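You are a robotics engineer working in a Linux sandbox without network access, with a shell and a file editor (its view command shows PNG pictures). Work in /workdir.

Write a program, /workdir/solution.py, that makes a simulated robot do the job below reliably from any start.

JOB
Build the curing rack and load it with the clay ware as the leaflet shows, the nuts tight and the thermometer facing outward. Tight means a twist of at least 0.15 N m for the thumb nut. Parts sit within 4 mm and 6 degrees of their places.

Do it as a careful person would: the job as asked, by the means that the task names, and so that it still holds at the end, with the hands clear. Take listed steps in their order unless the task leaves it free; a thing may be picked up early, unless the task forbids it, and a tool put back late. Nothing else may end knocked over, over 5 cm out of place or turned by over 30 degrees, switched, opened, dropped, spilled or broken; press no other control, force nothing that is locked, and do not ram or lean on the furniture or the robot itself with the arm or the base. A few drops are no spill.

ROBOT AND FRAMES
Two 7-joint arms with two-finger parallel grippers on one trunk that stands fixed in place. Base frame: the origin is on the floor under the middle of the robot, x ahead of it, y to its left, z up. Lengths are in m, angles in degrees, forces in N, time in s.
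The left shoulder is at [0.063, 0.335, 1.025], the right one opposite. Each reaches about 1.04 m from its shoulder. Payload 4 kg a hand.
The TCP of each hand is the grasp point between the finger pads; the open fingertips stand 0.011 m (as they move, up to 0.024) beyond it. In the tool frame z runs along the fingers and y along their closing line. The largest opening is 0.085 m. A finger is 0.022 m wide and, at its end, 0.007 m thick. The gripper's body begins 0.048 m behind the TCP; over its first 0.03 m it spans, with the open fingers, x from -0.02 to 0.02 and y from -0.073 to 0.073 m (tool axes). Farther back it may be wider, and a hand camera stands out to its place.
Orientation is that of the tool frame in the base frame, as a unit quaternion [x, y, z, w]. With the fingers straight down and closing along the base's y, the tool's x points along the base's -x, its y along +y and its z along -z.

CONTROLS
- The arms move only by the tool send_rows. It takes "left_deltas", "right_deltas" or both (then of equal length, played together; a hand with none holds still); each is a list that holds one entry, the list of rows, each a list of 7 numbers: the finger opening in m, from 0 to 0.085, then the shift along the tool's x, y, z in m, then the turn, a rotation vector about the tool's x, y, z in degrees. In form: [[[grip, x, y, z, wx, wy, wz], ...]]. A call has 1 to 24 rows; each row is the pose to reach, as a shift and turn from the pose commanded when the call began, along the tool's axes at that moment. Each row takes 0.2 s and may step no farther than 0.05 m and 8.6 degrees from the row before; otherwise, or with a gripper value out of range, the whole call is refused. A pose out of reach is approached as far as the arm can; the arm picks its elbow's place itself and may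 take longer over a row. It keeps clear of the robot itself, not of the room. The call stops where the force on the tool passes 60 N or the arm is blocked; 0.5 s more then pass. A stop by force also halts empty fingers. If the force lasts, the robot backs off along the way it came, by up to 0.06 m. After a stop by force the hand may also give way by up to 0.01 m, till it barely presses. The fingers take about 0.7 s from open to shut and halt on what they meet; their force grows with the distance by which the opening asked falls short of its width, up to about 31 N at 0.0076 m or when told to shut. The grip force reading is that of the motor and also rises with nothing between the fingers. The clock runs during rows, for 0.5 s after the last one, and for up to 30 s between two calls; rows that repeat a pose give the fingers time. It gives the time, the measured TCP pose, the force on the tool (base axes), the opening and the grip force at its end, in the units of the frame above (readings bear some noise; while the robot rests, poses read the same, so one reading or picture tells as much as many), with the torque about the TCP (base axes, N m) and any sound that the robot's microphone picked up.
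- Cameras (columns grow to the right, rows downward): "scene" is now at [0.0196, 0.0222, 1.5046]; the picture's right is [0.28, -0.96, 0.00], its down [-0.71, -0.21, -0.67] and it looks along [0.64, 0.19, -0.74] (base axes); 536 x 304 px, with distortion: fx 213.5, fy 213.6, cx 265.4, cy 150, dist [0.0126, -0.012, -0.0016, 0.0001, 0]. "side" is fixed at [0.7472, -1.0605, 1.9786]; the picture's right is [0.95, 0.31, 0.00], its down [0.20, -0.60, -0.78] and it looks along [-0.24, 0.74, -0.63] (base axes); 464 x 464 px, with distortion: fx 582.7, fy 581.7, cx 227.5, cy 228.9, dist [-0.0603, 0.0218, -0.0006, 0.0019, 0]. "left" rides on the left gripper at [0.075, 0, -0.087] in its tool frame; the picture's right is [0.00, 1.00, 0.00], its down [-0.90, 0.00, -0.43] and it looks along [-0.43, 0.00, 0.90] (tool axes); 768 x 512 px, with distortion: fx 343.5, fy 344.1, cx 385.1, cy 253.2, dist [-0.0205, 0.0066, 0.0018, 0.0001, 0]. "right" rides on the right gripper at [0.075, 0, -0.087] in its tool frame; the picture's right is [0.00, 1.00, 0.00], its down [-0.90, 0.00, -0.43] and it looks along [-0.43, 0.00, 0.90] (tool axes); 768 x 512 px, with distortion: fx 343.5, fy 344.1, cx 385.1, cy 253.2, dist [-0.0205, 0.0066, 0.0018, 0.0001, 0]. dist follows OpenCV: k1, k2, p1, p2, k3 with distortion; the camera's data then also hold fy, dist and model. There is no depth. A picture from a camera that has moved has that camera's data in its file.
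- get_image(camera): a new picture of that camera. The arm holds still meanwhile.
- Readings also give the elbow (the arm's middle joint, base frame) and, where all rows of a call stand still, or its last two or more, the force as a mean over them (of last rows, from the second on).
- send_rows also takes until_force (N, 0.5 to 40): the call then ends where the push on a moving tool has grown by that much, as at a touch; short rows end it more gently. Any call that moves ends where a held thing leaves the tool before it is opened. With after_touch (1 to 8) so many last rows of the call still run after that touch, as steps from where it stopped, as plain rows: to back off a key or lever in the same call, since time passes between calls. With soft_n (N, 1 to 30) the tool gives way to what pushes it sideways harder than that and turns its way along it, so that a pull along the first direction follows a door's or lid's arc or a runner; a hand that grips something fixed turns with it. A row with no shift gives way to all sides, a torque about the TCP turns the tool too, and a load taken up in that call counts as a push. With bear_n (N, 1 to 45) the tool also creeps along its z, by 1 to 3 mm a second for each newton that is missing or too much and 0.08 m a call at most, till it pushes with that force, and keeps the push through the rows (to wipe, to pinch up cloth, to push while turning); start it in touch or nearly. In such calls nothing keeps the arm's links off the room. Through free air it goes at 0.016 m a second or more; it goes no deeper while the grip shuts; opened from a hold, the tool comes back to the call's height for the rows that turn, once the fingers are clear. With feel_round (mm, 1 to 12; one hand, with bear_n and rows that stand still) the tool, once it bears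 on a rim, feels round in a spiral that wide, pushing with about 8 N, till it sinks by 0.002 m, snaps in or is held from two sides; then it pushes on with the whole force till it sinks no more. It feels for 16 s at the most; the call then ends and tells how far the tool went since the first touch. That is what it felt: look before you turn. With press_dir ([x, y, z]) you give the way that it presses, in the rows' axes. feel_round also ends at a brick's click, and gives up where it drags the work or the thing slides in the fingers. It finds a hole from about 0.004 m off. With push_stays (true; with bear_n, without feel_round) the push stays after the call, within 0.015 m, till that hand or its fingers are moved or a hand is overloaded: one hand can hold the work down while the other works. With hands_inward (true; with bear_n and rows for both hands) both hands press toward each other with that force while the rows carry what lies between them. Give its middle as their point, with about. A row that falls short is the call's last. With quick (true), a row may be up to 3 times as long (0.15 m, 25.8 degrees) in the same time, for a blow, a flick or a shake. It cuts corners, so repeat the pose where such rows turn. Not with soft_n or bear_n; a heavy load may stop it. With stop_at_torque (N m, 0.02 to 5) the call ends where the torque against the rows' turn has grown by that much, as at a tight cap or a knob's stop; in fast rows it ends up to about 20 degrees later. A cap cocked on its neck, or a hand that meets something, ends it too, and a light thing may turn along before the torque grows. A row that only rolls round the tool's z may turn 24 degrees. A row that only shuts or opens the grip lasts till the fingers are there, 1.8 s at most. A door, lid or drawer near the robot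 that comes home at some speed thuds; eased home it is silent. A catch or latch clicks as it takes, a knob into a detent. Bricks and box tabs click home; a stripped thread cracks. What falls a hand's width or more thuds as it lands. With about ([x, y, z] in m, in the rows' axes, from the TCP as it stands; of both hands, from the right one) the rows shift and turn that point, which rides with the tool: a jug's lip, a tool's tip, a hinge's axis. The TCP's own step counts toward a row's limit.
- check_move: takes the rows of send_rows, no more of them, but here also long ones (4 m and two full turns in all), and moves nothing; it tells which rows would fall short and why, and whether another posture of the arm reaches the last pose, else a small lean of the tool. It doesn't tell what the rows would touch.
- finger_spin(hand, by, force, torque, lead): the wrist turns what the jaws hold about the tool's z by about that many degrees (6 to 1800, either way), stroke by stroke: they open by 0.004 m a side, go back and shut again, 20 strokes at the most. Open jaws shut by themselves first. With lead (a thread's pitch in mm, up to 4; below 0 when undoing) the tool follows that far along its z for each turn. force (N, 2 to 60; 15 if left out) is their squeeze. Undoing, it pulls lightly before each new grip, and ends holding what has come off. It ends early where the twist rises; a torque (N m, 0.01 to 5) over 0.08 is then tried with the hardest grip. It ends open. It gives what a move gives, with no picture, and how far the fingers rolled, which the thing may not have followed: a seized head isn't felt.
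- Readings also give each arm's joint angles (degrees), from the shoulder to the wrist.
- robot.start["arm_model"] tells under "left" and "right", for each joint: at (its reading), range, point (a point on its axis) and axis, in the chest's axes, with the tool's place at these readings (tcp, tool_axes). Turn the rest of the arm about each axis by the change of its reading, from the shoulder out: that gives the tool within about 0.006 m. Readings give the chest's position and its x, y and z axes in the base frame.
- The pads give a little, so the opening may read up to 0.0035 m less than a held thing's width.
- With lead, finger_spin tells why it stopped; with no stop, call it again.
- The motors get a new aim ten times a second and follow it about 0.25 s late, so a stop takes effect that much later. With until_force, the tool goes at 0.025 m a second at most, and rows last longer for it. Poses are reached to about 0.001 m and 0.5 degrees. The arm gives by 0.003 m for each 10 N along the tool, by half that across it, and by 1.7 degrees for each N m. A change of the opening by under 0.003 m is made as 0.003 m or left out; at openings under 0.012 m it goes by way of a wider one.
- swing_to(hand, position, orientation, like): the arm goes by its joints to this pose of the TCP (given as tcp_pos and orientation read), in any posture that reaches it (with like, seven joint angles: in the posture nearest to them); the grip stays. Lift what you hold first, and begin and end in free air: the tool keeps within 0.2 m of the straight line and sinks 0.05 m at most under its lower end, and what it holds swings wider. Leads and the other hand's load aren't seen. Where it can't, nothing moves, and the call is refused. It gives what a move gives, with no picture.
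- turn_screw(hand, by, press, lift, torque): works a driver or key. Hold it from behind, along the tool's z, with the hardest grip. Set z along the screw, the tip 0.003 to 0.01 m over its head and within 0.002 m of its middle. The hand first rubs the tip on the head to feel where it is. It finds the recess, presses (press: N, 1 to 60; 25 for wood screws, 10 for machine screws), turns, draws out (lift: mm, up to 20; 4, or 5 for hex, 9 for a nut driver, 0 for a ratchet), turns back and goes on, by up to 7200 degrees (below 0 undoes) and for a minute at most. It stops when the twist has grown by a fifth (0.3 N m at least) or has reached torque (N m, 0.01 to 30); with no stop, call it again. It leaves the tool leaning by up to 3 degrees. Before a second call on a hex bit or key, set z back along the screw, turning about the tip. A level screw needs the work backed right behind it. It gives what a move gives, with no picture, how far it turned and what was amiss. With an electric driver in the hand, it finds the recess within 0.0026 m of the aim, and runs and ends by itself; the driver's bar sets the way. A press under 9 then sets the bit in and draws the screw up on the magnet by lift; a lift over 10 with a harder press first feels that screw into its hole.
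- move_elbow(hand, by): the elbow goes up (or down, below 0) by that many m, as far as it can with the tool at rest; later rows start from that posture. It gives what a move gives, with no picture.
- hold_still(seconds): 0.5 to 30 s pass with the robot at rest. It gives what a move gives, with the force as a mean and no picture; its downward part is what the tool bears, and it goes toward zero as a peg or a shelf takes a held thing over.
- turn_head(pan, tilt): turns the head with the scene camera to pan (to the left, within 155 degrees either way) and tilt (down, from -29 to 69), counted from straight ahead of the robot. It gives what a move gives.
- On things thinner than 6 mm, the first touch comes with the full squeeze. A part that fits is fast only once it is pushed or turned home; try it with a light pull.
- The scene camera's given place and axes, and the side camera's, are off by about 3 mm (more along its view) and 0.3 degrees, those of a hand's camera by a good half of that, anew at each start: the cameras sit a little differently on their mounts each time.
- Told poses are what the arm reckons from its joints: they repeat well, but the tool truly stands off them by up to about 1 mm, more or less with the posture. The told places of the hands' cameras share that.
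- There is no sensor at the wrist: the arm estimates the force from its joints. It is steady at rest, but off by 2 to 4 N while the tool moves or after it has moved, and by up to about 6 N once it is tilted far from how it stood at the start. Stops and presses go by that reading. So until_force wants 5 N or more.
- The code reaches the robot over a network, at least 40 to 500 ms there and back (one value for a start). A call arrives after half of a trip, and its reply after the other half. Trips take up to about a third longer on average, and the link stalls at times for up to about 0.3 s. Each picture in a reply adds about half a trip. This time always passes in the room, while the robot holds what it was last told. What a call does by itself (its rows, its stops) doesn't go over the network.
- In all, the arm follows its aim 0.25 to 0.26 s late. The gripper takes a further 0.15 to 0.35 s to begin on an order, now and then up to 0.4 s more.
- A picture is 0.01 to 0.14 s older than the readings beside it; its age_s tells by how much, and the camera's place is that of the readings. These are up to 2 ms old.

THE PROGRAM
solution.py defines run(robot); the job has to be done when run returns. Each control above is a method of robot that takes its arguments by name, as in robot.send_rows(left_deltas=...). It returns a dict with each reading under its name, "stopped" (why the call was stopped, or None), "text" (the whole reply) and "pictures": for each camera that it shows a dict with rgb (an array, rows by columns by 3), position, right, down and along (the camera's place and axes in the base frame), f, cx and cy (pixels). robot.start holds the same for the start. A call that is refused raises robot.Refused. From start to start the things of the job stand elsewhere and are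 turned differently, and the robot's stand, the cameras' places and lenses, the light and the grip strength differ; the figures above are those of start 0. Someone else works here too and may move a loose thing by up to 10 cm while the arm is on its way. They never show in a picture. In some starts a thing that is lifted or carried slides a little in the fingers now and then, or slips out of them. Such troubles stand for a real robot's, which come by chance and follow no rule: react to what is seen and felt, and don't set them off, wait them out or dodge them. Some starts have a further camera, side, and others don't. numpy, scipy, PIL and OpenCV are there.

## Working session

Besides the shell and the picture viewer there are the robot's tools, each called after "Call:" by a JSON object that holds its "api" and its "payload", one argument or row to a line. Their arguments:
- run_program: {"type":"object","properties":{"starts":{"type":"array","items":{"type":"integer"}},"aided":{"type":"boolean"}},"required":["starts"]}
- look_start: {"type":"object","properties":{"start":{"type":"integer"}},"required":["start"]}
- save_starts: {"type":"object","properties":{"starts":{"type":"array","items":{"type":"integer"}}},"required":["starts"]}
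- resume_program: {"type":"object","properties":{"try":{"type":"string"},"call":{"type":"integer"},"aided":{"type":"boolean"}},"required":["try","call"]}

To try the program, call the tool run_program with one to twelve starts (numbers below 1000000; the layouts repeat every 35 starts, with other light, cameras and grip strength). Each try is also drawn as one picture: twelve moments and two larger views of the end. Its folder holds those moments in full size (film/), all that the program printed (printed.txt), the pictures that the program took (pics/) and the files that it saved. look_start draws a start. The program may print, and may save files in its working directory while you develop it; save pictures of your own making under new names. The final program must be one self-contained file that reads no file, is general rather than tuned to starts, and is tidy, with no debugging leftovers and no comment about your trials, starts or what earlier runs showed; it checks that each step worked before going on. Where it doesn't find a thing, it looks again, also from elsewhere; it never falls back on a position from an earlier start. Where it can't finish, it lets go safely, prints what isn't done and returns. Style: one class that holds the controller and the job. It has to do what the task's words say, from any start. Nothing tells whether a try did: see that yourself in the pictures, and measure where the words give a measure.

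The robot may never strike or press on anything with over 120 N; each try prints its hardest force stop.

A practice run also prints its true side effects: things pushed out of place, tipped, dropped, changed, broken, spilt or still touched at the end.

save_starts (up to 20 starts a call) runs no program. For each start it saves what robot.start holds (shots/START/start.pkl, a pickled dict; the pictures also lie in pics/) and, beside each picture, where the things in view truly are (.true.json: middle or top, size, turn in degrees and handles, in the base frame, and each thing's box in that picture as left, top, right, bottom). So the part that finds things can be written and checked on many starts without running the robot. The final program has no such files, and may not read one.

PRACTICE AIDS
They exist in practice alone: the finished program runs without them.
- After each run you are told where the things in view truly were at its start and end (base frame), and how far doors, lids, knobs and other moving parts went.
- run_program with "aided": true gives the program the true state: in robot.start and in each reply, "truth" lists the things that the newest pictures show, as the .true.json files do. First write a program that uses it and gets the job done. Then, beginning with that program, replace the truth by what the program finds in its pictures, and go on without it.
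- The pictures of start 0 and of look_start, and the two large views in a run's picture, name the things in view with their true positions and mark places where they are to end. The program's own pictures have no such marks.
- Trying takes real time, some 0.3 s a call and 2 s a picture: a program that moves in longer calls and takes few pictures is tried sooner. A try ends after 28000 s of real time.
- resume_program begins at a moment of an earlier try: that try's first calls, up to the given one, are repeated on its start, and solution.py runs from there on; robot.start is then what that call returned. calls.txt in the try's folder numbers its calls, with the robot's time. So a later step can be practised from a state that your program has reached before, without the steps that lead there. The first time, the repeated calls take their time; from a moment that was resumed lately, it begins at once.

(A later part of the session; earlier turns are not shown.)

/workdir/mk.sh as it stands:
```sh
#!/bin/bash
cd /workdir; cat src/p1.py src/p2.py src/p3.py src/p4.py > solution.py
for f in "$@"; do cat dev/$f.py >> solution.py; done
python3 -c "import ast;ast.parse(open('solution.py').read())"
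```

```bash
cd /workdir; cat dev/hooks.py; cat dev/mkres.py; cat dev/x6.py; cat dev/dry.py
```

```text
# ---- development hooks
import pickle, time, traceback
np.set_printoptions(precision=4, suppress=True, linewidth=200)
LOG = open("log.txt", "w", buffering=1)
NAMES = {'pan': 'blue oven pan', 'pot': 'little clay pot', 'beaker': 'clay beaker', 'post': 'square post', 'deck': 'upper deck', 'nut': 'thumb nut', 'thermometer': 'oven thermometer'}
DEV = Record(truth=[], pics=0, calls=0, depth=0, t0=time.process_time(), job=None, stop=None)
def say(*a):
    print(f"{DEV.job.state['clock']:7.1f} c{DEV.calls:<4d}" + ' ' * DEV.depth, *a, file=LOG)
def brief(p):
    m = middle_of(p)
    return f"{p.kind.name}({m[0]:.4f},{m[1]:.4f},{m[2]:.4f} y{heading(p.pose):.1f} t{angle_between(p.pose[:3, 2], UP):.1f})"
def versus(p):
    L = [t for t in DEV.truth if t['name'] == NAMES.get(p.kind.name)]
    if not L:
        return brief(p)
    t = min(L, key=lambda t: norm(middle_of(p) - t['centre']))
    e = (middle_of(p) - t['centre']) * 1000
    per = 360 / p.kind.symmetry
    return brief(p) + f" err[{e[0]:.1f},{e[1]:.1f},{e[2]:.1f}" + (f" y{(heading(p.pose) - t['yaw'] + per / 2) % per - per / 2:.1f}" if per > 20 else '') + f" T{t['tilt']}]"
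def wrap(name, show=None):
    inner = getattr(Job, name)
    def outer(self, *a, **k):
        DEV.job = self
        if show is None:
            say(name, *[brief(x) if hasattr(x, 'pose') else x for x in a if hasattr(x, 'pose') or isinstance(x, str)])
        DEV.depth += 1
        try:
            r = inner(self, *a, **k)
        except Exception as e:
            DEV.depth -= 1
            if not getattr(e, 'told', 0):
                say('!!', name, repr(e)); e.told = 1
            raise
        DEV.depth -= 1
        if show:
            text = show(self, r, *a, **k)
            if text: say(name, text)
        return r
    setattr(Job, name, outer)
def show_order(self, r, control, **k):
    DEV.calls += 1
    hand = k.get('hand') or ('left' if 'left_deltas' in k else 'right')
    opts = ' '.join(f"{a[:8]}={b}" for a, b in k.items() if not a.endswith('deltas') and a not in ('position', 'orientation', 'like', 'press_dir'))
    heard = self.state.pop('heard', None)
    if (opts and control != 'swing_to') or r or heard:
        s = self.state
        r = r and r.split(':', 1)[-1].split(';')[0][:50]
        return f"{opts} ->{r} {heard or ''} z{s[hand + '_tcp_pos'][2]} F{s[hand + '_ft_force']} w{s[hand + '_width']}"
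def picture(self, camera):
    r = self.robot.get_image(camera=camera)
    DEV.calls += 1; DEV.pics += 1
    old, DEV.truth = DEV.truth, r.get('truth', [])
    p = r['pictures'][camera]
    cv2.imwrite(f"v{DEV.pics:03d}.jpg", p['rgb'][..., 2::-1], [cv2.IMWRITE_JPEG_QUALITY, 98, cv2.IMWRITE_JPEG_SAMPLING_FACTOR, cv2.IMWRITE_JPEG_SAMPLING_FACTOR_444])
    index = {id(t): i for i, t in enumerate(self.things)}
    pickle.dump(dict(pic={k: v for k, v in p.items() if k != 'rgb'}, truth=DEV.truth, camera=camera, call=DEV.calls, mount=self.mount.get(camera),
                     state={k: v for k, v in self.state.items() if k not in ('pictures', 'text', 'truth')}, **snapshot(self)), open(f"v{DEV.pics:03d}.pkl", 'wb'))
    return p
def snapshot(self):
    index = {id(t): i for i, t in enumerate(self.things)}
    return dict(things=[([n for n, k in globals().items() if k is t.kind][0], t.pose, index.get(id(t.base))) for t in self.things],
                seats=[(s.kind.name.upper(), index[id(s.host)], s.offset, index.get(id(s.part)), {k: v for k, v in vars(s).items() if k in ('done', 'hand', 'grip', 'stroke', 'top')}) for s in self.seats],
                mounts=self.mount, opening=self.opening,
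                load=self.load and (index[id(self.load.part)], self.load.hand, self.load.grip, self.load.first_grip, self.load.origin))
Job.picture = picture
_fit = fit
def fit(*a, **k):
    r = _fit(*a, **k); DEV.fits.append(r)
    return r
DEV.fits = []
def _keep(name):
    inner = globals()[name]
    def outer(*a, **k):
        DEV.fits = []
        r = inner(*a, **k); setattr(DEV, name, r); setattr(DEV, name + '_fits', DEV.fits)
        return r
    globals()[name] = outer
for name in ('at_rest', 'locate', 'in_hand', 'dial_side'):
    _keep(name)
for name in ('pick', 'set_down', 'seek', 'empty_hand', 'inspect', 'check_neighbours', 'review', 'return_to_nut'):
    wrap(name)
wrap('order', show_order)
wrap('survey', lambda self, r: ' '.join(brief(p) for p in self.things if p.kind.name in ('pan', 'deck', 'leaflet', 'thermometer')))
wrap('examine', lambda self, r, views, part, *a: f"v{DEV.pics}x{len(views)} {'' if r else 'NOT '}{versus(part)} q{DEV.at_rest.quality:.2f} s{DEV.at_rest.share:.2f}" + (f" dial{getattr(DEV, 'dial_side', '')}" if part.kind is THERMOMETER else ''))
wrap('measure_seat', lambda self, r, view, seat: f"v{DEV.pics} {'' if r else 'NOT '}{versus(seat.host)} q{DEV.locate.quality:.2f}")
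wrap('measure_load', lambda self, r, view: f"v{DEV.pics} {'SLID ' if DEV.in_hand is not DEV.in_hand_fits[0].motion else ''}{versus(self.load.part)} q{DEV.in_hand_fits[0].quality:.2f}/{max(f.quality for f in DEV.in_hand_fits):.2f} in{((inverse(self.load.grip) @ np.r_[self.load.part.kind.middle, 1])[:3] * 1000).round(1)}")
wrap('drive', lambda self, r, hand, goal: not r and f"MISS {hand} {(inverse(self.tool(hand)) @ goal)[:3, 3].round(3)} j{self.state[hand + '_joint angles']}")
wrap('next_move', lambda self, r, seat: f"{r[1].hand} cost{r[1].cost:.1f} pitch{np.degrees(np.arctan2(r[1].grip[2, 0], -r[1].grip[2, 2])):.0f} {'direct' if r[2] else brief(thing(r[0].kind, r[1].goal))}")
wrap('candidates', lambda self, r, view, part: f"v{DEV.pics} " + ' '.join(f"{q:.2f}" + brief(thing(part.kind, p)) for q, p in sorted(r, key=lambda x: -x[0])[:4]))
wrap('look_at', lambda self, r, part, *a: r is None and f"NONE {brief(part)}")
wrap('centre_on', lambda self, r, seat: f"v{DEV.pics} {versus(seat.part)} sunk{(seat.top - seat.part.pose[2, 3]) * 1000:.1f} q{max(f.quality for f in DEV.fits[-4:]):.2f}")
wrap('lift', lambda self, r, part, hand, grasp, error: f"v{DEV.pics} e{(error[:3, 3] * 1000).round(1)} w{self.state[hand + '_width']} F{self.state[hand + '_gripper_force']} tilt{angle_between(grasp[:3, 2], -UP):.0f} {hand}")
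def show_fill(self, r, seat):
    pickle.dump(snapshot(self), open(f"s{DEV.calls:04d}.pkl", 'wb'))
    return f"{'SEATED' if seat.done else 'OPEN'} {seat.kind.name} cpu {time.process_time() - DEV.t0:.0f}"
wrap('fill', show_fill)
_run = run
def run(robot):
    try:
        _run(robot)
    except Exception:
        print(traceback.format_exc()[-1500:]); print(traceback.format_exc(), file=LOG)
    print('end', DEV.job.state['clock'], 'pics', DEV.pics, 'cpu', round(time.process_time() - DEV.t0))
"""mkres.py run snapshotfile [experiment.py] : builds solution.py that resumes from a snapshot"""
import sys,pickle,base64,subprocess,zlib
run,name=sys.argv[1:3]
d=pickle.load(open(f'/workdir/runs/{run}/{name}.pkl','rb'))
call=d.get('call') or int(name[1:])
d={k:d[k] for k in('things','seats','mounts','opening','load')}
blob=base64.b64encode(zlib.compress(pickle.dumps(d))).decode()
open('/workdir/dev/res.py','w').write(f'''
import base64, zlib
SNAP = pickle.loads(zlib.decompress(base64.b64decode("{blob}")))
def restore(self):
    DEV.job = self; DEV.calls = {call}
    self.state['clock'] = 0
    self.order("hold_still", seconds=0.5)
    self.things = [thing(globals()[n], p) for n, p, b in SNAP['things']]
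    for t, (n, p, b) in zip(self.things, SNAP['things']): t.base = None if b is None else self.things[b]
    self.seats = [Record(kind=globals()[k], host=self.things[h], offset=o, part=None if p is None else self.things[p], **m) for k, h, o, p, m in SNAP['seats']]
    self.mount, self.opening = SNAP['mounts'], SNAP['opening']
    if SNAP['load']:
        i, hand, grip, first, origin = SNAP['load']
        self.load = Record(part=self.things[i], hand=hand, grip=grip, first_grip=first, origin=origin)
Job.survey = restore
Job.lay_out_seats = lambda self: None
''')
subprocess.run(['/workdir/mk.sh','hooks','res']+sys.argv[3:])
print('resume at call',call)

# experiment: lets parts fall in mid-carry
DROP = Record(kinds=globals().get('DROP_KINDS', {'nut': 2}), rng=None, count={}, open=None)
_send = Job.send
def send(self, hand, rows, **options):
    load = self.load
    if load and load.hand == hand and not options and len(rows) > 7 and not is_fallen(load.part) and not hasattr(load, 'passed') \
            and DROP.count.get(id(load.part), 0) < DROP.kinds.get(load.part.kind.name, 0):
        DROP.rng = DROP.rng or np.random.default_rng(int(1e6 * self.things[1].pose[0, 3]) + globals().get('SEED', 0))
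        DROP.count[id(load.part)] = DROP.count.get(id(load.part), 0) + 1
        k = DROP.rng.integers(0, len(rows) - 3)
        rows = np.array(rows[:k + 5]); rows[k:, 0] = min(load.part.kind.width + 0.02, 0.085)
        at = self.tool(hand) @ shift(*rows[min(k + 2, len(rows) - 1), 1:4])
        _send(self, hand, rows); _send(self, hand, [[0.0] + [0] * 6] * 2)
        self.picture('scene')
        say('DROP', load.part.kind.name, at[:3, 3].round(3))
        DROP.open = (load.part.kind.name, at[:3, 3].round(2), self.state['clock'], [])
        return 'the held thing left the tool'
    return _send(self, hand, rows, **options)
Job.send = send
_seek = Job.seek
def seek(self, part):
    t0 = self.state['clock']; p0 = DEV.pics
    try:
        _seek(self, part)
    finally:
        print('seek', DROP.open and DROP.open[1], versus(part), f"{self.state['clock'] - t0:.0f}s v{p0 + 1}-{DEV.pics}"); DROP.open = None
Job.seek = seek
def screw_down(self, seat):
    self.jaws(seat.hand, NUT.opening); self.centre_on(seat); print('  on stud', versus(seat.part))
    self.rise(seat.hand, NUT.hover); seat.done = True
Job.screw_down = screw_down
def build(self):
    for seat in self.seats:
        if seat.kind.name in DROP.kinds and not seat.done:
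            try:
                self.complete([seat])
            except RuntimeError as e:
                print('FAILED', e)
                loose = [p for p in self.every(seat.kind) if all(p is not s.part for s in self.seats)]
                bad = max(loose, key=lambda p: DROP.count.get(id(p), 0))
                if seat.kind is not NUT: return
                self.vain_searches = 0
                self.things.remove(bad)
Job.build = build
_print = print
def print(*a, **k):
    if 'not in the fingers' not in str(a[0]): _print(*a, **k)
from rp import *
import json
class Refused(Exception): pass
class Fake:
    Refused=Refused
    def __init__(s,st):
        s.start=pickle.load(open(f'/workdir/shots/{st}/start.pkl','rb')); s.T={}; s.w={h:.085 for h in SIDES}; s.t=0; s.turned=0; s.minroom=1; s.maxspan=0; s.maxroll=0
        for h in SIDES: s.T[h]=parking(h)
    def reply(s,stopped=None):
        r={'stopped':stopped,'clock':s.t}
        for h in SIDES: r.update({h+'_tcp_pos':s.T[h][:3,3].tolist(),h+'_orientation':Rotation.from_matrix(s.T[h][:3,:3]).as_quat().tolist(),h+'_width':s.w[h],h+'_joint angles':joint_angles(h,s.T[h]).tolist(),h+'_ft_force':[0,0,0],h+'_ft_torque':[0,0,.2*(s.turned>3 and s.w[h]==NUT.width)]})
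        return r
    def send_rows(s,**k):
        h='left' if 'left_deltas' in k else 'right'; rows=np.array(k[h+'_deltas'][0]); assert len(rows)<=24
        d=np.diff(np.vstack([np.zeros(7),rows]),axis=0); pure=abs(rows[:,4:6]).max()<1e-9
        assert norm(d[:,1:4]).max()<=.05 and norm(d[:,4:]).max()<=(24 if pure else 8.6),d
        T0=s.T[h]; J=s.job
        for r in rows:
            s.T[h]=T0@shift(*r[1:4])@turn(*r[4:]); s.maxspan=max(s.maxspan,norm(wrist_of(h,s.T[h]))); s.maxroll=max(s.maxroll,abs(joint_angles(h,s.T[h])[6]))
        s.t+=.2*len(rows)+.7; s.w[h]=rows[-1,0] or s.width
        if 'stop_at_torque' in k: return s.reply('torque')
        if k.get('until_force',99)<10 and J.load: s.T[h]=shift(z=.01)@s.T[h]; return s.reply('touch')
        if rows[-1,0]==0 and not rows[:,1:].any(): s.turned+=1
        return s.reply()
    def swing_to(s,hand,position,orientation,like):
        T=shift(*position); T[:3,:3]=Rotation.from_quat(orientation).as_matrix(); s.T[hand]=T; s.t+=3
        assert min(position[2],s.T[hand][2,3])>1.19,position
        return s.reply()
def layout(st,R):
    TT={}
    for f in glob.glob(f'/workdir/shots/{st}/pics/*.true.json'):
        d=json.load(open(f)); d=d if isinstance(d,list) else d['things']
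        for p in truths(d): TT[tuple(p.t['centre'])]=p
    L=[]
    for p in TT.values():
        q=thing(p.kind,p.pose); L.append(q)
        if q.kind is not PAN and q.pose[2,3]>.921: q.pose[2,3]=BOARD
        if q.kind.holder: q.base=thing(q.kind.holder,q.pose.copy()); L.append(q.base)
    N=sorted([p for p in L if p.kind is NUT],key=lambda p:p.pose[0,3])
    if len(N)==3: L.append(thing(NUT,shift(*(N[2].pose[:3,3]-N[1].pose[:3,3]))@N[2].pose))
    p=find_leaflet(make_view(R.start['pictures']['scene']),[])[0].pose
    return L+[thing(LEAFLET,shift(.7125 if p[0,3]>.7 else .6625,round((p[1,3]-.025)/.05)*.05+.025,COUNTER))]
_route=route; WORST=[1,'']
def route(hand,start,goal,body,obs,low):
    room,p=_route(hand,start,goal,body,obs,low)
    if os.environ.get('SHOW') and low: print(body[-1].kind.name,round(room,3),' '.join(f'{T[0,3]:.2f},{T[1,3]:.2f},{T[2,3]:.2f}' for T in p[::2]))
    for T in p[1:-1]:
        c=clearance(moved(body,T),obs)
        if c<WORST[0]: WORST[:]=c,body[-1].kind.name
    return room,p
import sys; vis=sys.modules['rp']; vis.route=route
_f=fit; _l=locate
for st in map(int,sys.argv[1:]):
    vis.fit=_f; vis.locate=_l
    R=Fake(st); J=Job(R); R.job=J; J.state.update(R.reply()); out=[]; WORST[:]=1,''
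    LL=layout(st,R); J.survey=lambda:J.things.extend(LL); J.look=lambda h:Record(tool=J.tool(h),eye=(J.tool(h)@CAMERA)[:3,3])
    J.examine=J.measure_seat=J.measure_load=lambda *a:True
    vis.fit=lambda *a,**k:Record(quality=2,motion=np.eye(4),share=1)
    def centre_on(seat):
        seat.top=place_of(seat)[2,3]
        if R.turned>2: seat.part.pose=place_of(seat)@shift(z=-THREAD)
    vis.locate=lambda *a,**k:Record(quality=2,motion=np.eye(4),share=1)
    def look_at(part,*a,inner=J.look_at):
        r=inner(part,*a)
        if r is None: out.append('NOVIEW')
        return r
    J.look_at=look_at
    J.centre_on=centre_on
    def pick(part,hand,grip,inner=J.pick):
        R.width=part.kind.width; R.turned=0; out.append(f"{part.kind.name[:3] if part.kind is not POST else 'pst'}{hand[0].upper()}{angle_between((part.pose@grip)[:3,2],-UP):.0f}"); return inner(part,hand,grip)
    J.pick=pick
    def roll(hand,angle,*a,inner=J.roll,**k):
        if 'bear_n' in k and '/' not in out[-1]: out[-1]+=f'/{angle}'
        return inner(hand,angle,*a,**k)
    J.roll=roll
    t0=time.time(); J.run(); print(st,' '.join(out),f'| t{R.t:.0f} cpu{time.time()-t0:.0f} span{R.maxspan:.3f} j7 {R.maxroll:.0f} room {WORST[0]*1000:.0f} {WORST[1]}',flush=True)
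```

```bash
cd /workdir; cat dev/rp.py | head -60; ./mk.sh; cd dev; export OMP_NUM_THREADS=1 OPENBLAS_NUM_THREADS=1; (timeout 560 python3 dry.py $(seq 0 17) > /tmp/d1.txt 2>&1 &) ; timeout 560 python3 dry.py $(seq 18 34) > /tmp/d2.txt 2>&1; sleep 5; cat /tmp/d1.txt /tmp/d2.txt | cut -c1-260
```

```text
import sys,glob,pickle,time,os
exec(open('/workdir/src/p1.py').read()+open('/workdir/src/p2.py').read()+open('/workdir/src/p3.py').read()+open('/workdir/src/p4.py').read())
np.set_printoptions(precision=4,suppress=True,linewidth=170)
KINDS={'blue oven pan':PAN,'little clay pot':POT,'clay beaker':BEAKER,'square post':POST,'upper deck':DECK,'thumb nut':NUT,'oven thermometer':THERMOMETER}
def truths(truth):
    L=[]
    for t in truth:
        k=KINDS.get(t['name'])
        if k is None: continue
        p=thing(k,shift(*t['centre'])@turn(z=t['yaw'])@shift(*-k.middle)); p.t=t; L.append(p)
    return L
def rp(run,n):
    """view, record"""
    base=f'/workdir/runs/{run}/v{n:03d}'
    d=Record(**pickle.load(open(base+'.pkl','rb')))
    pic=dict(d.pic,rgb=cv2.imread(base+'.jpg')[...,::-1])
    hand=d.camera
    v=make_view(pic,d.state[hand+'_width'],d.mount) if hand in SIDES else make_view(pic)
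    d.parts=[thing(globals()[n],p) for n,p,b in d.things]
    for t,(n,p,b) in zip(d.parts,d.things): t.base=None if b is None else d.parts[b]
    d.true=truths(d.truth); d.picture=pic
    return v,d
def count(run): return len(glob.glob(f'/workdir/runs/{run}/v*.pkl'))
def paint(v,P=None,z=1,im=None,col=(0,255,0),g=.7):
    if im is None: im=cv2.resize((255*(v.rgb/255)**g).clip(0,255).astype(np.uint8),None,fx=z,fy=z,interpolation=cv2.INTER_CUBIC)
    if P is not None:
        for p in (project(v,P)+.5)*z-.5: cv2.circle(im,tuple(np.round(p).astype(int).tolist()),1 if z>1 else 0,col,-1)
    return im
def crop(v,im,P,z,m=20):
    q=project(v,P); a=np.clip(q.min(0)-m,0,[767,511]).astype(int); b=np.clip(q.max(0)+m,0,[767,511]).astype(int)
    return im[a[1]*z:b[1]*z,a[0]*z:b[0]*z]
def tile(ims,W=1500):
    rows=[];cur=[];w=0
    for im in ims:
        if cur and w+im.shape[1]>W: rows.append(cur);cur=[];w=0
        cur.append(im);w+=im.shape[1]+4
    rows.append(cur)
    H=sum(max(i.shape[0] for i in r)+4 for r in rows); W=max(sum(i.shape[1]+4 for i in r) for r in rows)
    out=np.zeros((H,W,3),np.uint8);y=0
    for r in rows:
        x=0
        for i in r: out[y:y+i.shape[0],x:x+i.shape[1]]=i;x+=i.shape[1]+4
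        y+=max(i.shape[0] for i in r)+4
    return out
def save(im,f='a'): cv2.imwrite(f'/workdir/dev/{f}.png',im[...,::-1])
0 potL0 potR10 potR20 pstL0 pstL0 pstL10 pstL20 decL0 nutR0 nutL0/180 nutR0 nutL0/180 nutR0/180 nutR0/180 beaL20 beaR20 beaR10 theR28 | t690 cpu11 span0.726 j7 140 room 12 nut
1 potR10 potR0 potR10 pstL20 pstL10 pstL10 pstL20 decL0 nutR0 nutL0/180 nutR0/180 nutR0/180 nutR0/180 beaR10 beaR10 beaR10 theR10 | t646 cpu10 span0.726 j7 140 room 12 pot
2 potL0 potL20 potR30 pstL10 pstL10 pstL10 pstL20 decL0 nutR0 nutL0/180 nutR0 nutL0/180 nutR0 nutL0/180 nutR0/180 beaL20 beaR30 beaR20 theR28 | t728 cpu12 span0.726 j7 140 room 13 post
3 potR10 potR0 potR20 pstL20 pstL0 pstL10 pstL20 decL0 nutR0 nutL0/180 nutR0/180 nutR0/180 nutR0/180 beaR20 beaR10 beaR20 theR20 | t642 cpu9 span0.726 j7 140 room 13 nut
4 potR10 potR0 potR20 pstL10 pstL0 pstL10 pstL20 decL0 nutR0 nutL0/180 nutR0 nutL0/180 nutR0/180 nutR0/180 beaR20 beaR10 beaR10 theR20 | t689 cpu11 span0.726 j7 140 room 12 deck
5 potL0 potL10 potR30 pstL10 pstL10 pstL10 pstL20 decL0 nutR0 nutL0/180 nutR0 nutL0/180 nutR0 nutL0/180 nutR0/180 beaL0 beaL30 beaR20 theR20 | t727 cpu11 span0.726 j7 140 room 13 pot
6 potR10 potR0 potR20 pstL10 pstL10 pstL10 pstL20 decL0 nutR0 nutL0/180 nutR0/180 nutR0/180 nutR0/180 beaR20 beaR10 beaR10 theR20 | t645 cpu8 span0.729 j7 140 room 13 pot
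7 potR20 potR10 potR20 pstL20 pstL10 pstL10 pstL20 decL0 nutR0 nutL0/180 nutR0 nutL0/180 nutR0/180 nutR0/180 beaR20 beaR20 beaR10 theR20 | t671 cpu10 span0.726 j7 140 room 13 pot
8 potL10 potR10 potR20 pstL20 pstL10 pstL10 pstL20 decL0 nutR0 nutL0/180 nutR0 nutL0/180 nutR0/180 nutR0/180 beaL20 beaR20 beaR20 theR28 | t692 cpu10 span0.726 j7 140 room 13 pot
9 potL10 potR0 potR20 pstL10 pstL0 pstL10 pstL20 decL0 nutR0 nutL0/180 nutR0 nutL0/180 nutR0/180 nutR0/180 beaL20 beaR10 beaR10 theR22 | t689 cpu11 span0.726 j7 140 room 13 nut
10 potL10 potR10 potR10 pstL10 pstL0 pstL10 pstL20 decL0 nutR0 nutL0/180 nutR0 nutL0/180 nutR0 nutL0/180 nutR0/180 beaL20 beaR20 beaR20 theR20 | t730 cpu11 span0.726 j7 140 room 13 nut
11 potL10 potR20 potR10 pstL10 pstL10 pstL10 pstL20 decL0 nutR0 nutL0/180 nutR0 nutL0/180 nutR0 nutL0/180 nutR0/180 beaL20 beaR30 beaR20 theR22 | t729 cpu11 span0.726 j7 140 room 12 deck
12 potR10 potR0 potR20 pstL20 pstL10 pstL10 pstL20 decL0 nutR0 nutL0/180 nutR0/180 nutR0/180 nutR0/180 beaR20 beaR10 beaR10 theR20 | t643 cpu9 span0.726 j7 140 room 13 nut
13 potR10 potR0 potR10 pstL20 pstL10 pstL10 pstL20 decL0 nutR0 nutL0/180 nutR0/180 nutR0/180 nutR0/180 beaR10 beaR10 beaR10 theR10 | t646 cpu9 span0.726 j7 140 room 13 nut
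14 potR10 potR0 potR10 pstL20 pstL10 pstL10 pstL20 decL0 nutR0 nutL0/180 nutR0/180 nutR0/180 nutR0/180 beaR20 beaR10 beaR10 theR20 | t638 cpu9 span0.736 j7 120 room 12 nut
15 potR10 potR0 potR10 pstL30 pstL10 pstL10 pstL20 decL0 nutR0 nutL0/180 nutR0/180 nutR0/180 nutR0/180 beaR20 beaR10 beaR10 theR20 | t640 cpu9 span0.726 j7 120 room 13 nut
18 potR0 potR0 potR10 pstL20 pstL10 pstL10 pstL20 decL20 nutR0 nutL10/180 nutR0/180 nutR0/180 nutR0/180 beaR10 beaR0 beaR10 theR10 | t688 cpu10 span0.726 j7 140 room 13 pot
19 potR20 potR10 potR20 pstL30 pstL10 pstL10 pstL20 decL0 nutR0 nutL0/180 nutR20/150 nutR0 nutL0/180 nutR0/180 beaR20 beaR20 beaR20 theR20 | t703 cpu10 span0.726 j7 140 room 12 nut
20 potR10 potR10 potR20 pstL30 pstL20 pstL10 pstL20 decL0 nutR0 nutL0/180 nutR20/150 nutR0/180 nutR0/180 beaR10 beaR10 beaR20 theR20 | t670 cpu9 span0.727 j7 93 room 13 deck
21 potL0 potR20 potR20 pstL10 pstL10 pstL10 pstL20 decL0 nutR0 nutL0/180 nutR0 nutL0/180 nutR0 nutL0/180 nutR0/180 beaL20 beaR20 beaR20 theR22 | t721 cpu12 span0.726 j7 140 room 13 pot
22 potR20 potR10 potR0 pstL20 pstL10 pstL10 pstL20 decL0 nutR0 nutL0/180 nutR20/140 nutR0/180 nutR0/180 beaR20 beaR20 beaR20 theR20 | t670 cpu9 span0.731 j7 120 room 12 nut
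23 potR0 potR0 potR10 pstL10 pstL10 pstL10 pstL10 decL0 nutR0/180 nutR0/180 nutR0/180 nutR0/180 beaR10 beaR10 beaR10 theR20 | t610 cpu8 span0.736 j7 140 room 13 nut
24 potR10 potR0 potR20 pstL20 pstL0 pstL10 pstL20 decL0 nutR0 nutL0/180 nutR0/180 nutR0/180 nutR0/180 beaR10 beaR0 beaR10 theR20 | t645 cpu10 span0.726 j7 140 room 13 nut
25 potR0 potR0 potR10 pstL10 pstL10 pstL10 pstL10 decL0 nutR0/180 nutR0/180 nutR0/180 nutR0/180 beaR10 beaR0 beaR10 theR20 | t623 cpu8 span0.729 j7 140 room 13 nut
26 potR10 potR0 potR10 pstL20 pstL0 pstL10 pstL20 decL0 nutR0 nutL0/180 nutR0/180 nutR0/180 nutR0/180 beaR20 beaR10 beaR10 theR20 | t640 cpu9 span0.732 j7 140 room 13 deck
27 potR10 potR0 potR20 pstL20 pstL10 pstL10 pstL20 decL0 nutR0 nutL10/180 nutR0/180 nutR0/180 nutR0/180 beaR10 beaR10 beaR10 theR20 | t701 cpu11 span0.726 j7 140 room 12 pot
28 potR10 potR0 potR10 pstL20 pstL10 pstL10 pstL20 decL0 nutR0 nutL0/180 nutR0/180 nutR0/180 nutR0/180 beaR20 beaR10 beaR20 theR20 | t641 cpu9 span0.726 j7 140 room 13 pot
29 potL10 potR10 potR20 pstL10 pstL10 pstL10 pstL20 decL0 nutR0 nutL0/180 nutR0 nutL0/180 nutR0/180 nutR0/180 beaR20 beaR10 beaR10 theR20 | t686 cpu10 span0.726 j7 140 room 12 pot
30 potR10 potR0 potR20 pstL30 pstL20 pstL10 pstL10 decL0 nutR0 nutL0/180 nutR0/180 nutR0/180 nutR0/180 beaR10 beaR10 beaR10 theR20 | t651 cpu9 span0.726 j7 140 room 12 pot
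31 potR20 potR10 potR20 pstL30 pstL10 pstL20 pstL20 decL0 nutR0 nutL0/180 nutR0 nutL0/180 nutR0/180 nutR0/180 beaR30 beaR20 beaR20 theR30 | t680 cpu10 span0.732 j7 94 room 13 pot
32 potL0 potR10 potR10 pstL10 pstL0 pstL10 pstL20 decL0 nutR0 nutL0/180 nutR0 nutL0/180 nutR0/180 nutR0/180 beaL20 beaR20 beaR10 theR22 | t689 cpu10 span0.726 j7 140 room 14 thermometer
33 potR10 potR10 potR10 pstL10 pstL10 pstL10 pstL10 decL0 nutR0 nutL0/180 nutR0 nutL0/180 nutR0/180 nutR0/180 beaR10 beaR10 beaR10 theR10 | t669 cpu11 span0.726 j7 140 room 13 deck
34 potR10 potR10 potR20 pstL20 pstL10 pstL10 pstL20 decL0 nutR0 nutL0/180 nutR0/180 nutR0/180 nutR0/180 beaR20 beaR10 beaR10 theR20 | t640 cpu9 span0.733 j7 140 room 12 thermometer
```

```bash
tail -2 /tmp/d1.txt | cut -c1-260; cd /workdir; ./mk.sh hooks; ls runs | tail -5; wc -l solution.py
```

```text
16 potL10 potR10 potR20 pstL10 pstL0 pstL10 pstL20 decL0 nutR0 nutL0/180 nutR0 nutL0/180 nutR0 nutL0/180 nutR0/180 beaL20 beaR20 beaR20 theR20 | t723 cpu11 span0.726 j7 140 room 12 deck
17 potL10 potR10 potR20 pstL10 pstL0 pstL10 pstL20 decL0 nutR0 nutL0/180 nutR0 nutL0/180 nutR0/180 nutR0/180 beaL0 beaR20 beaR10 theR28 | t688 cpu10 span0.726 j7 140 room 13 pot
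029_start0
030_start3
031_start3
032_start3
033_start3
1745 solution.py
```

Call:
{"api": "run_program", "payload": {
  "starts": [0,14],
  "aided": true
}}

```text
start 0: the program ran to its end; ended at 2715 s after 1666 calls; force stops 0; side effects: none; picture: runs/034_start0/film.png
truly, at the start (base frame, m): blue oven pan middle [0.466, 0.192, 0.929], turned -140.0 degrees; upper deck middle [0.584, 0.494, 0.941], turned 2.0 degrees; square post middle [0.464, 0.615, 0.979], turned -88.0 degrees; square post middle [0.534, 0.617, 0.979], turned -88.0 degrees; square post middle [0.604, 0.62, 0.979], turned -88.0 degrees; square post middle [0.674, 0.622, 0.979], turned -88.0 degrees; little clay pot middle [0.484, -0.084, 0.955], turned -152.0 degrees; clay beaker middle [0.467, -0.22, 0.951], turned 115.0 degrees; little clay pot middle [0.603, -0.128, 0.955], turned -91.0 degrees; clay beaker middle [0.601, -0.222, 0.951], turned -91.0 degrees; little clay pot middle [0.706, -0.13, 0.955], turned -91.0 degrees; clay beaker middle [0.705, -0.224, 0.951], turned -91.0 degrees; oven thermometer middle [0.731, -0.29, 0.958], turned -91.0 degrees; thumb nut middle [0.486, -0.292, 0.932], turned -91.0 degrees; thumb nut middle [0.544, -0.293, 0.932], turned -91.0 degrees; thumb nut middle [0.602, -0.293, 0.932], turned -91.0 degrees
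truly, at the end (base frame, m): blue oven pan middle [0.465, 0.193, 0.929], turned -141.0 degrees; upper deck middle [0.466, 0.192, 1.03], turned 39.0 degrees; square post middle [0.608, 0.228, 0.973], turned -142.0 degrees; square post middle [0.528, 0.325, 0.973], turned -52.0 degrees; square post middle [0.403, 0.061, 0.973], turned -143.0 degrees; square post middle [0.323, 0.158, 0.973], turned -51.0 degrees; little clay pot middle [0.531, 0.245, 0.949], turned -113.0 degrees; clay beaker middle [0.531, 0.244, 1.043], turned 169.0 degrees; little clay pot middle [0.465, 0.193, 0.949], turned -81.0 degrees; clay beaker middle [0.466, 0.191, 1.043], turned -51.0 degrees; little clay pot middle [0.402, 0.14, 0.949], turned -35.0 degrees; clay beaker middle [0.401, 0.139, 1.043], turned -22.0 degrees; oven thermometer middle [0.33, -0.079, 0.922], turned -45.0 degrees; thumb nut middle [0.528, 0.325, 1.024], turned 129.0 degrees; thumb nut middle [0.608, 0.228, 1.024], turned 69.0 degrees; thumb nut middle [0.323, 0.159, 1.024], turned -20.0 degrees
trying again: the pot is not in the fingers as it should be
trying again: the thermometer doesn't go into its seat
trying again: the thermometer doesn't go into its seat
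trying again: the thermometer doesn't go into its seat
trying again: the thermometer doesn't go into its seat
trying again: the thermometer doesn't go into its seat
trying again: the thermometer was not where it was expected
not done: a thermometer can't be fitted; still to be fitted: thermometer
end 2715.4 pics 324 cpu 215

start 14: the program ran to its end; ended at 1482 s after 768 calls; force stops 0; side effects: none; picture: runs/034_start14/film.png
truly, at the start (base frame, m): blue oven pan middle [0.536, 0.012, 0.929], turned -96.0 degrees; upper deck middle [0.615, 0.302, 0.941], turned 2.0 degrees; square post middle [0.495, 0.422, 0.979], turned -88.0 degrees; square post middle [0.565, 0.425, 0.979], turned -88.0 degrees; square post middle [0.635, 0.428, 0.979], turned -88.0 degrees; square post middle [0.705, 0.431, 0.979], turned -88.0 degrees; little clay pot middle [0.487, -0.319, 0.955], turned -87.0 degrees; clay beaker middle [0.491, -0.413, 0.951], turned -87.0 degrees; little clay pot middle [0.59, -0.248, 0.951], turned 17.0 degrees; clay beaker middle [0.612, -0.357, 0.951], turned 172.0 degrees; little clay pot middle [0.694, -0.31, 0.955], turned -87.0 degrees; clay beaker middle [0.699, -0.404, 0.951], turned -87.0 degrees; oven thermometer middle [0.729, -0.468, 0.958], turned -87.0 degrees; thumb nut middle [0.484, -0.484, 0.932], turned -87.0 degrees; thumb nut middle [0.542, -0.482, 0.932], turned -87.0 degrees; thumb nut middle [0.6, -0.479, 0.932], turned -87.0 degrees
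truly, at the end (base frame, m): blue oven pan middle [0.535, 0.013, 0.929], turned -96.0 degrees; upper deck middle [0.536, 0.013, 1.03], turned -96.0 degrees; square post middle [0.583, -0.125, 0.973], turned -98.0 degrees; square post middle [0.458, -0.111, 0.973], turned -97.0 degrees; square post middle [0.612, 0.137, 0.973], turned -97.0 degrees; square post middle [0.487, 0.151, 0.973], turned -97.0 degrees; little clay pot middle [0.544, 0.096, 0.949], turned -19.0 degrees; clay beaker middle [0.544, 0.097, 1.043], turned -48.0 degrees; little clay pot middle [0.535, 0.013, 0.949], turned 41.0 degrees; clay beaker middle [0.535, 0.012, 1.043], turned -148.0 degrees; little clay pot middle [0.526, -0.071, 0.949], turned 11.0 degrees; clay beaker middle [0.528, -0.07, 1.043], turned -49.0 degrees; oven thermometer middle [0.482, 0.061, 1.05], turned -96.0 degrees; thumb nut middle [0.612, 0.137, 1.024], turned 131.0 degrees; thumb nut middle [0.487, 0.15, 1.026], turned 150.0 degrees; thumb nut middle [0.583, -0.125, 1.024], turned 18.0 degrees
end 1481.5 pics 161 cpu 62
```

```bash
cd /workdir/runs; grep -n -i "thermometer" 034_start0/log.txt | cut -c1-190 | head -70
```

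```text
1:   49.9 c26   survey leaflet(0.7610,0.1754,1.0461 y0.1 t0.0) pan(0.4673,0.1921,0.9291 y39.6 t0.0) deck(0.5842,0.4942,0.9408 y2.0 t0.0) thermometer(0.7304,-0.2905,0.9578 y-92.0 t0.0)
398: 1450.1 c813   examine v164x1 thermometer(0.7305,-0.2905,0.9572 y-90.4 t0.0) err[-0.5,-0.5,-0.8 y0.6 T0] q1.38 s1.00 dial1
400: 1450.1 c813   pick thermometer(0.7305,-0.2905,0.9572 y-90.4 t0.0) right
401: 1457.1 c816    examine v165x1 thermometer(0.7309,-0.2912,0.9573 y-90.7 t0.0) err[-0.1,-1.2,-0.7 y0.3 T0] q1.28 s0.89 dial0
405: 1471.1 c824   measure_load v167 thermometer(0.4813,0.1286,1.1093 y38.8 t0.8) err[0.3,-0.4,-2.7 y-0.2 T4] q1.46/1.47 in[-4.3 -4.  20.6]
416: 1500.5 c850   measure_load v170 thermometer(0.4808,0.1292,1.1105 y39.1 t0.2) err[0.8,0.2,-2.5 y0.1 T4] q1.43/1.59 in[-4.4 -4.  20.7]
429: 1532.3 c880   measure_load v175 thermometer(0.4806,0.1289,1.1100 y39.4 t0.7) err[0.6,-0.1,-2.0 y0.4 T4] q1.45/1.58 in[-4.4 -4.  20.6]
442: 1565.5 c911   measure_load v180 thermometer(0.4810,0.1284,1.1089 y39.2 t0.3) err[1.0,-0.6,-2.1 y0.2 T4] q1.53/1.57 in[-4.5 -4.  20.6]
455: 1597.5 c940  !! fill RuntimeError("the thermometer doesn't go into its seat")
458: 1601.0 c942    measure_load v185 thermometer(0.3303,-0.0818,0.9683 y0.4 t0.1) err[1.3,-0.8,-2.7 y0.4 T5] q1.42/1.45 in[-4.5 -4.  20.7]
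460: 1616.2 c949   examine v186x1 thermometer(0.3250,-0.0794,0.9470 y-0.1 t0.0) err[-1.0,-0.4,-2.0 y-0.1 T0] q1.48 s1.00 dial1
462: 1616.2 c949   pick thermometer(0.3250,-0.0794,0.9470 y-0.1 t0.0) left
463: 1633.5 c956    examine v187x1 thermometer(0.3269,-0.0787,0.9471 y0.1 t0.0) err[0.9,0.3,-1.9 y0.1 T0] q1.61 s1.00 dial0
465: 1637.2 c959    examine v188x2 thermometer(0.3269,-0.0787,0.9469 y-0.2 t0.0) err[0.9,0.3,-2.1 y-0.2 T0] q1.61 s1.00 dial1
467: 1638.4 c961    examine v189x2 thermometer(0.3269,-0.0787,0.9469 y-0.3 t0.0) err[0.9,0.3,-2.1 y-0.3 T0] q1.61 s1.00 dial1
470: 1645.5 c965   measure_load v190 thermometer(0.4564,0.1096,1.1044 y39.1 t1.8) err[-1.6,0.6,-2.6 y0.1 T5] q1.34/1.41 in[-1.4  0.  22.3]
482: 1677.5 c993   measure_load v194 thermometer(0.4588,0.1078,1.1072 y39.8 t0.1) err[-1.2,-0.2,-1.8 y-0.2 T4] q1.20/1.31 in[-1.1  0.  22. ]
494: 1709.9 c1021  measure_load v198 thermometer(0.4588,0.1080,1.1066 y39.0 t0.6) err[-1.2,-0.0,-2.4 y0.0 T4] q1.27/1.33 in[-1.5  0.  22.1]
505: 1741.4 c1047  measure_load v201 thermometer(0.4601,0.1090,1.1064 y39.5 t0.3) err[-0.9,-0.0,-2.6 y-0.5 T5] q1.23/1.27 in[-1.4  0.1 22. ]
517: 1772.7 c1073 !! fill RuntimeError("the thermometer doesn't go into its seat")
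520: 1776.1 c1075   measure_load v205 thermometer(0.3295,-0.0810,0.9692 y-0.1 t1.3) err[0.5,0.0,-1.8 y-0.1 T4] q1.33/1.40 in[-0.5 -0.1 21.7]
522: 1790.8 c1082  examine v206x1 thermometer(0.3343,-0.0814,0.9473 y-0.4 t0.0) err[1.3,-2.4,-1.7 y-0.4 T0] q1.37 s1.00 dial1
524: 1790.8 c1082  pick thermometer(0.3343,-0.0814,0.9473 y-0.4 t0.0) left
525: 1798.0 c1085   examine v207x1 thermometer(0.3341,-0.0796,0.9472 y0.6 t0.0) err[1.1,-0.6,-1.8 y0.6 T0] q1.53 s1.00 dial1
527: 1801.7 c1088   examine v208x2 thermometer(0.3342,-0.0796,0.9473 y0.3 t0.0) err[1.2,-0.6,-1.7 y0.3 T0] q1.58 s1.00 dial1
530: 1809.5 c1092  measure_load v209 thermometer(0.4584,0.1082,1.1051 y39.4 t1.2) err[-0.6,0.2,-1.9 y0.4 T0] q1.55/1.55 in[-1.5  0.2 23. ]
543: 1843.8 c1123  measure_load v214 thermometer(0.4597,0.1084,1.1062 y39.4 t0.2) err[-0.3,0.4,-1.8 y0.4 T1] q1.45/1.48 in[-1.4  0.1 22.9]
555: 1876.0 c1151  measure_load v218 thermometer(0.4598,0.1077,1.1068 y39.0 t0.1) err[-0.2,0.7,-2.2 y1.0 T1] q1.46/1.48 in[-1.3  0.1 22.6]
567: 1908.1 c1179  measure_load v222 thermometer(0.4594,0.1082,1.1067 y39.5 t0.1) err[-0.6,1.2,-2.3 y0.5 T1] q1.50/1.51 in[-1.5  0.2 22.8]
578: 1937.6 c1203 !! fill RuntimeError("the thermometer doesn't go into its seat")
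581: 1941.0 c1205   measure_load v225 thermometer(0.3306,-0.0820,0.9681 y-0.2 t0.8) err[0.6,0.0,-1.9 y0.8 T1] q1.47/1.50 in[-0.8 -0.  22.4]
583: 1955.7 c1212  examine v226x1 thermometer(0.3309,-0.0825,0.9474 y-1.6 t0.0) err[0.9,-1.5,-1.6 y-1.6 T0] q1.37 s1.00 dial1
585: 1955.7 c1212  pick thermometer(0.3309,-0.0825,0.9474 y-1.6 t0.0) left
586: 1963.2 c1215   examine v227x1 thermometer(0.3309,-0.0809,0.9473 y-0.3 t0.0) err[0.9,0.1,-1.7 y-0.3 T0] q1.63 s1.00 dial0
588: 1966.8 c1218   examine v228x2 thermometer(0.3310,-0.0805,0.9464 y-0.4 t0.0) err[1.0,0.5,-2.6 y-0.4 T0] q1.63 s1.00 dial1
590: 1968.2 c1220   examine v229x2 thermometer(0.3308,-0.0809,0.9472 y-0.5 t0.0) err[0.8,0.1,-1.8 y-0.5 T0] q1.61 s1.00 dial1
593: 1975.4 c1224  measure_load v230 thermometer(0.4585,0.1086,1.1062 y39.4 t1.4) err[-0.5,0.6,-1.8 y0.4 T1] q1.49/1.51 in[-0.7  0.  22.7]
606: 2010.3 c1255  measure_load v235 thermometer(0.4599,0.1087,1.1067 y39.5 t0.1) err[-0.1,0.7,-2.3 y0.5 T1] q1.49/1.50 in[-0.7  0.1 22.6]
619: 2044.0 c1286  measure_load v240 thermometer(0.4589,0.1082,1.1069 y39.5 t0.2) err[-0.1,0.2,-2.1 y0.5 T1] q1.50/1.51 in[-0.6  0.  22.5]
632: 2078.8 c1317  measure_load v245 thermometer(0.4597,0.1081,1.1070 y39.6 t0.2) err[-0.3,0.1,-2.0 y0.6 T1] q1.46/1.50 in[-0.6  0.  22.4]
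643: 2108.1 c1341 !! fill RuntimeError("the thermometer doesn't go into its seat")
646: 2111.5 c1343   measure_load v248 thermometer(0.3307,-0.0796,0.9674 y0.2 t0.5) err[0.7,1.4,-2.6 y0.2 T1] q1.48/1.55 in[-1.  -0.1 22.6]
648: 2125.8 c1350  examine v249x1 thermometer(0.3314,-0.0842,0.9473 y-2.2 t0.0) err[1.4,-2.2,-1.7 y-2.2 T0] q1.39 s1.00 dial1
650: 2125.8 c1350  pick thermometer(0.3314,-0.0842,0.9473 y-2.2 t0.0) left
651: 2133.5 c1353   examine v250x1 thermometer(0.3311,-0.0826,0.9473 y0.3 t0.0) err[1.1,-0.6,-1.7 y0.3 T0] q1.57 s1.00 dial0
653: 2137.0 c1356   examine v251x2 thermometer(0.3314,-0.0824,0.9470 y-0.3 t0.0) err[1.4,-0.4,-2.0 y-0.3 T0] q1.57 s1.00 dial1
655: 2138.3 c1358   examine v252x2 thermometer(0.3312,-0.0824,0.9467 y0.1 t0.0) err[1.2,-0.4,-2.3 y0.1 T0] q1.57 s1.00 dial1
658: 2145.7 c1362  measure_load v253 SLID thermometer(0.4569,0.1106,1.1053 y40.0 t3.8) err[-0.1,2.6,-2.7 y-0.0 T8] q1.07/1.46 in[-4.3  0.3 23.8]
670: 2179.0 c1390  measure_load v257 SLID thermometer(0.4590,0.1073,1.1068 y39.5 t0.4) err[0.0,2.3,-3.2 y0.5 T7] q0.92/1.22 in[-4.3  0.3 23.7]
683: 2213.9 c1420  measure_load v262 SLID thermometer(0.4591,0.1086,1.1055 y39.6 t0.1) err[0.1,2.6,-3.5 y0.6 T7] q0.89/1.21 in[-4.7  0.4 24.1]
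696: 2250.9 c1451  measure_load v267 SLID thermometer(0.4599,0.1080,1.1067 y39.0 t0.1) err[-0.1,2.0,-4.3 y1.0 T8] q0.90/1.19 in[-4.6  0.4 23.8]
708: 2283.3 c1477 !! fill RuntimeError("the thermometer doesn't go into its seat")
711: 2286.9 c1479   measure_load v271 thermometer(0.3312,-0.0829,0.9691 y-0.4 t1.6) err[2.2,0.1,-2.9 y-0.4 T8] q1.23/1.36 in[-2.3 -0.  22.4]
713: 2301.4 c1486  examine v272x1 NOT thermometer(0.3300,-0.0798,0.9464 y0.2 t0.5) err[-21.0,31.2,24.4 y-76.8 T90] q0.46 s1.00 dial1
714: 2301.4 c1486  seek thermometer(0.3300,-0.0798,0.9464 y0.2 t0.5)
715: 2319.2 c1493   candidates v273 1.37thermometer(0.3488,-0.1100,0.9318 y-103.6 t90.0) 1.35thermometer(0.3485,-0.1098,0.9317 y76.8 t90.0) 1.34thermometer(0.3724,-0.1141,0.9318 y-96.7 t90.0
716: 2319.2 c1493   inspect thermometer(0.3488,-0.1100,0.9318 y-103.6 t90.0)
717: 2330.9 c1495    examine v274x1 thermometer(0.3502,-0.1113,0.9215 y77.1 t91.9) err[-0.8,-0.3,-0.5 y0.1 T90] q1.81 s1.00 dial-1
718: 2335.7 c1497    examine v275x2 thermometer(0.3500,-0.1116,0.9205 y76.9 t91.1) err[-1.0,-0.6,-1.5 y-0.1 T90] q1.90 s1.00 dial1
719: 2335.7 c1497 !! fill RuntimeError('the thermometer was not where it was expected')
720: 2340.5 c1499  examine v276x1 thermometer(0.3501,-0.1115,0.9205 y77.0 t91.4) err[-0.9,-0.5,-1.5 y-0.0 T90] q1.89 s1.00 dial1
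721: 2340.5 c1499  next_move left cost0.0 pitch90 thermometer(0.3300,-0.0800,0.9220 y-45.0 t90.0)
722: 2340.5 c1499  pick thermometer(0.3501,-0.1115,0.9205 y77.0 t91.4) left
723: 2368.3 c1506   examine v277x1 thermometer(0.3511,-0.1117,0.9211 y77.4 t91.6) err[0.1,-0.7,-0.9 y0.4 T90] q1.94 s1.00 dial1
725: 2371.9 c1509   examine v278x2 thermometer(0.3509,-0.1117,0.9208 y77.2 t91.3) err[-0.1,-0.7,-1.2 y0.2 T90] q1.83 s1.00 dial1
727: 2373.1 c1511   examine v279x2 thermometer(0.3509,-0.1116,0.9207 y77.1 t91.4) err[-0.1,-0.6,-1.3 y0.1 T90] q1.83 s1.00 dial1
731: 2382.4 c1516   measure_load v280 thermometer(0.3308,-0.0812,0.9420 y-45.0 t89.8) err[1.8,0.8,-1.0 y0.0 T89] q1.47/1.64 in[-10.5  -4.1  17.8]
733: 2390.0 c1520  inspect thermometer(0.3299,-0.0804,0.9208 y-45.1 t89.9)
734: 2393.8 c1522   examine v281x1 thermometer(0.3270,-0.0792,0.9154 y-44.6 t90.7) err[-2.0,2.8,-6.6 y0.4 T90] q1.96 s1.00 dial1
735: 2398.5 c1524   examine v282x2 thermometer(0.3300,-0.0818,0.9218 y-44.8 t89.5) err[1.0,0.2,-0.2 y0.2 T90] q1.80 s1.00 dial1
```

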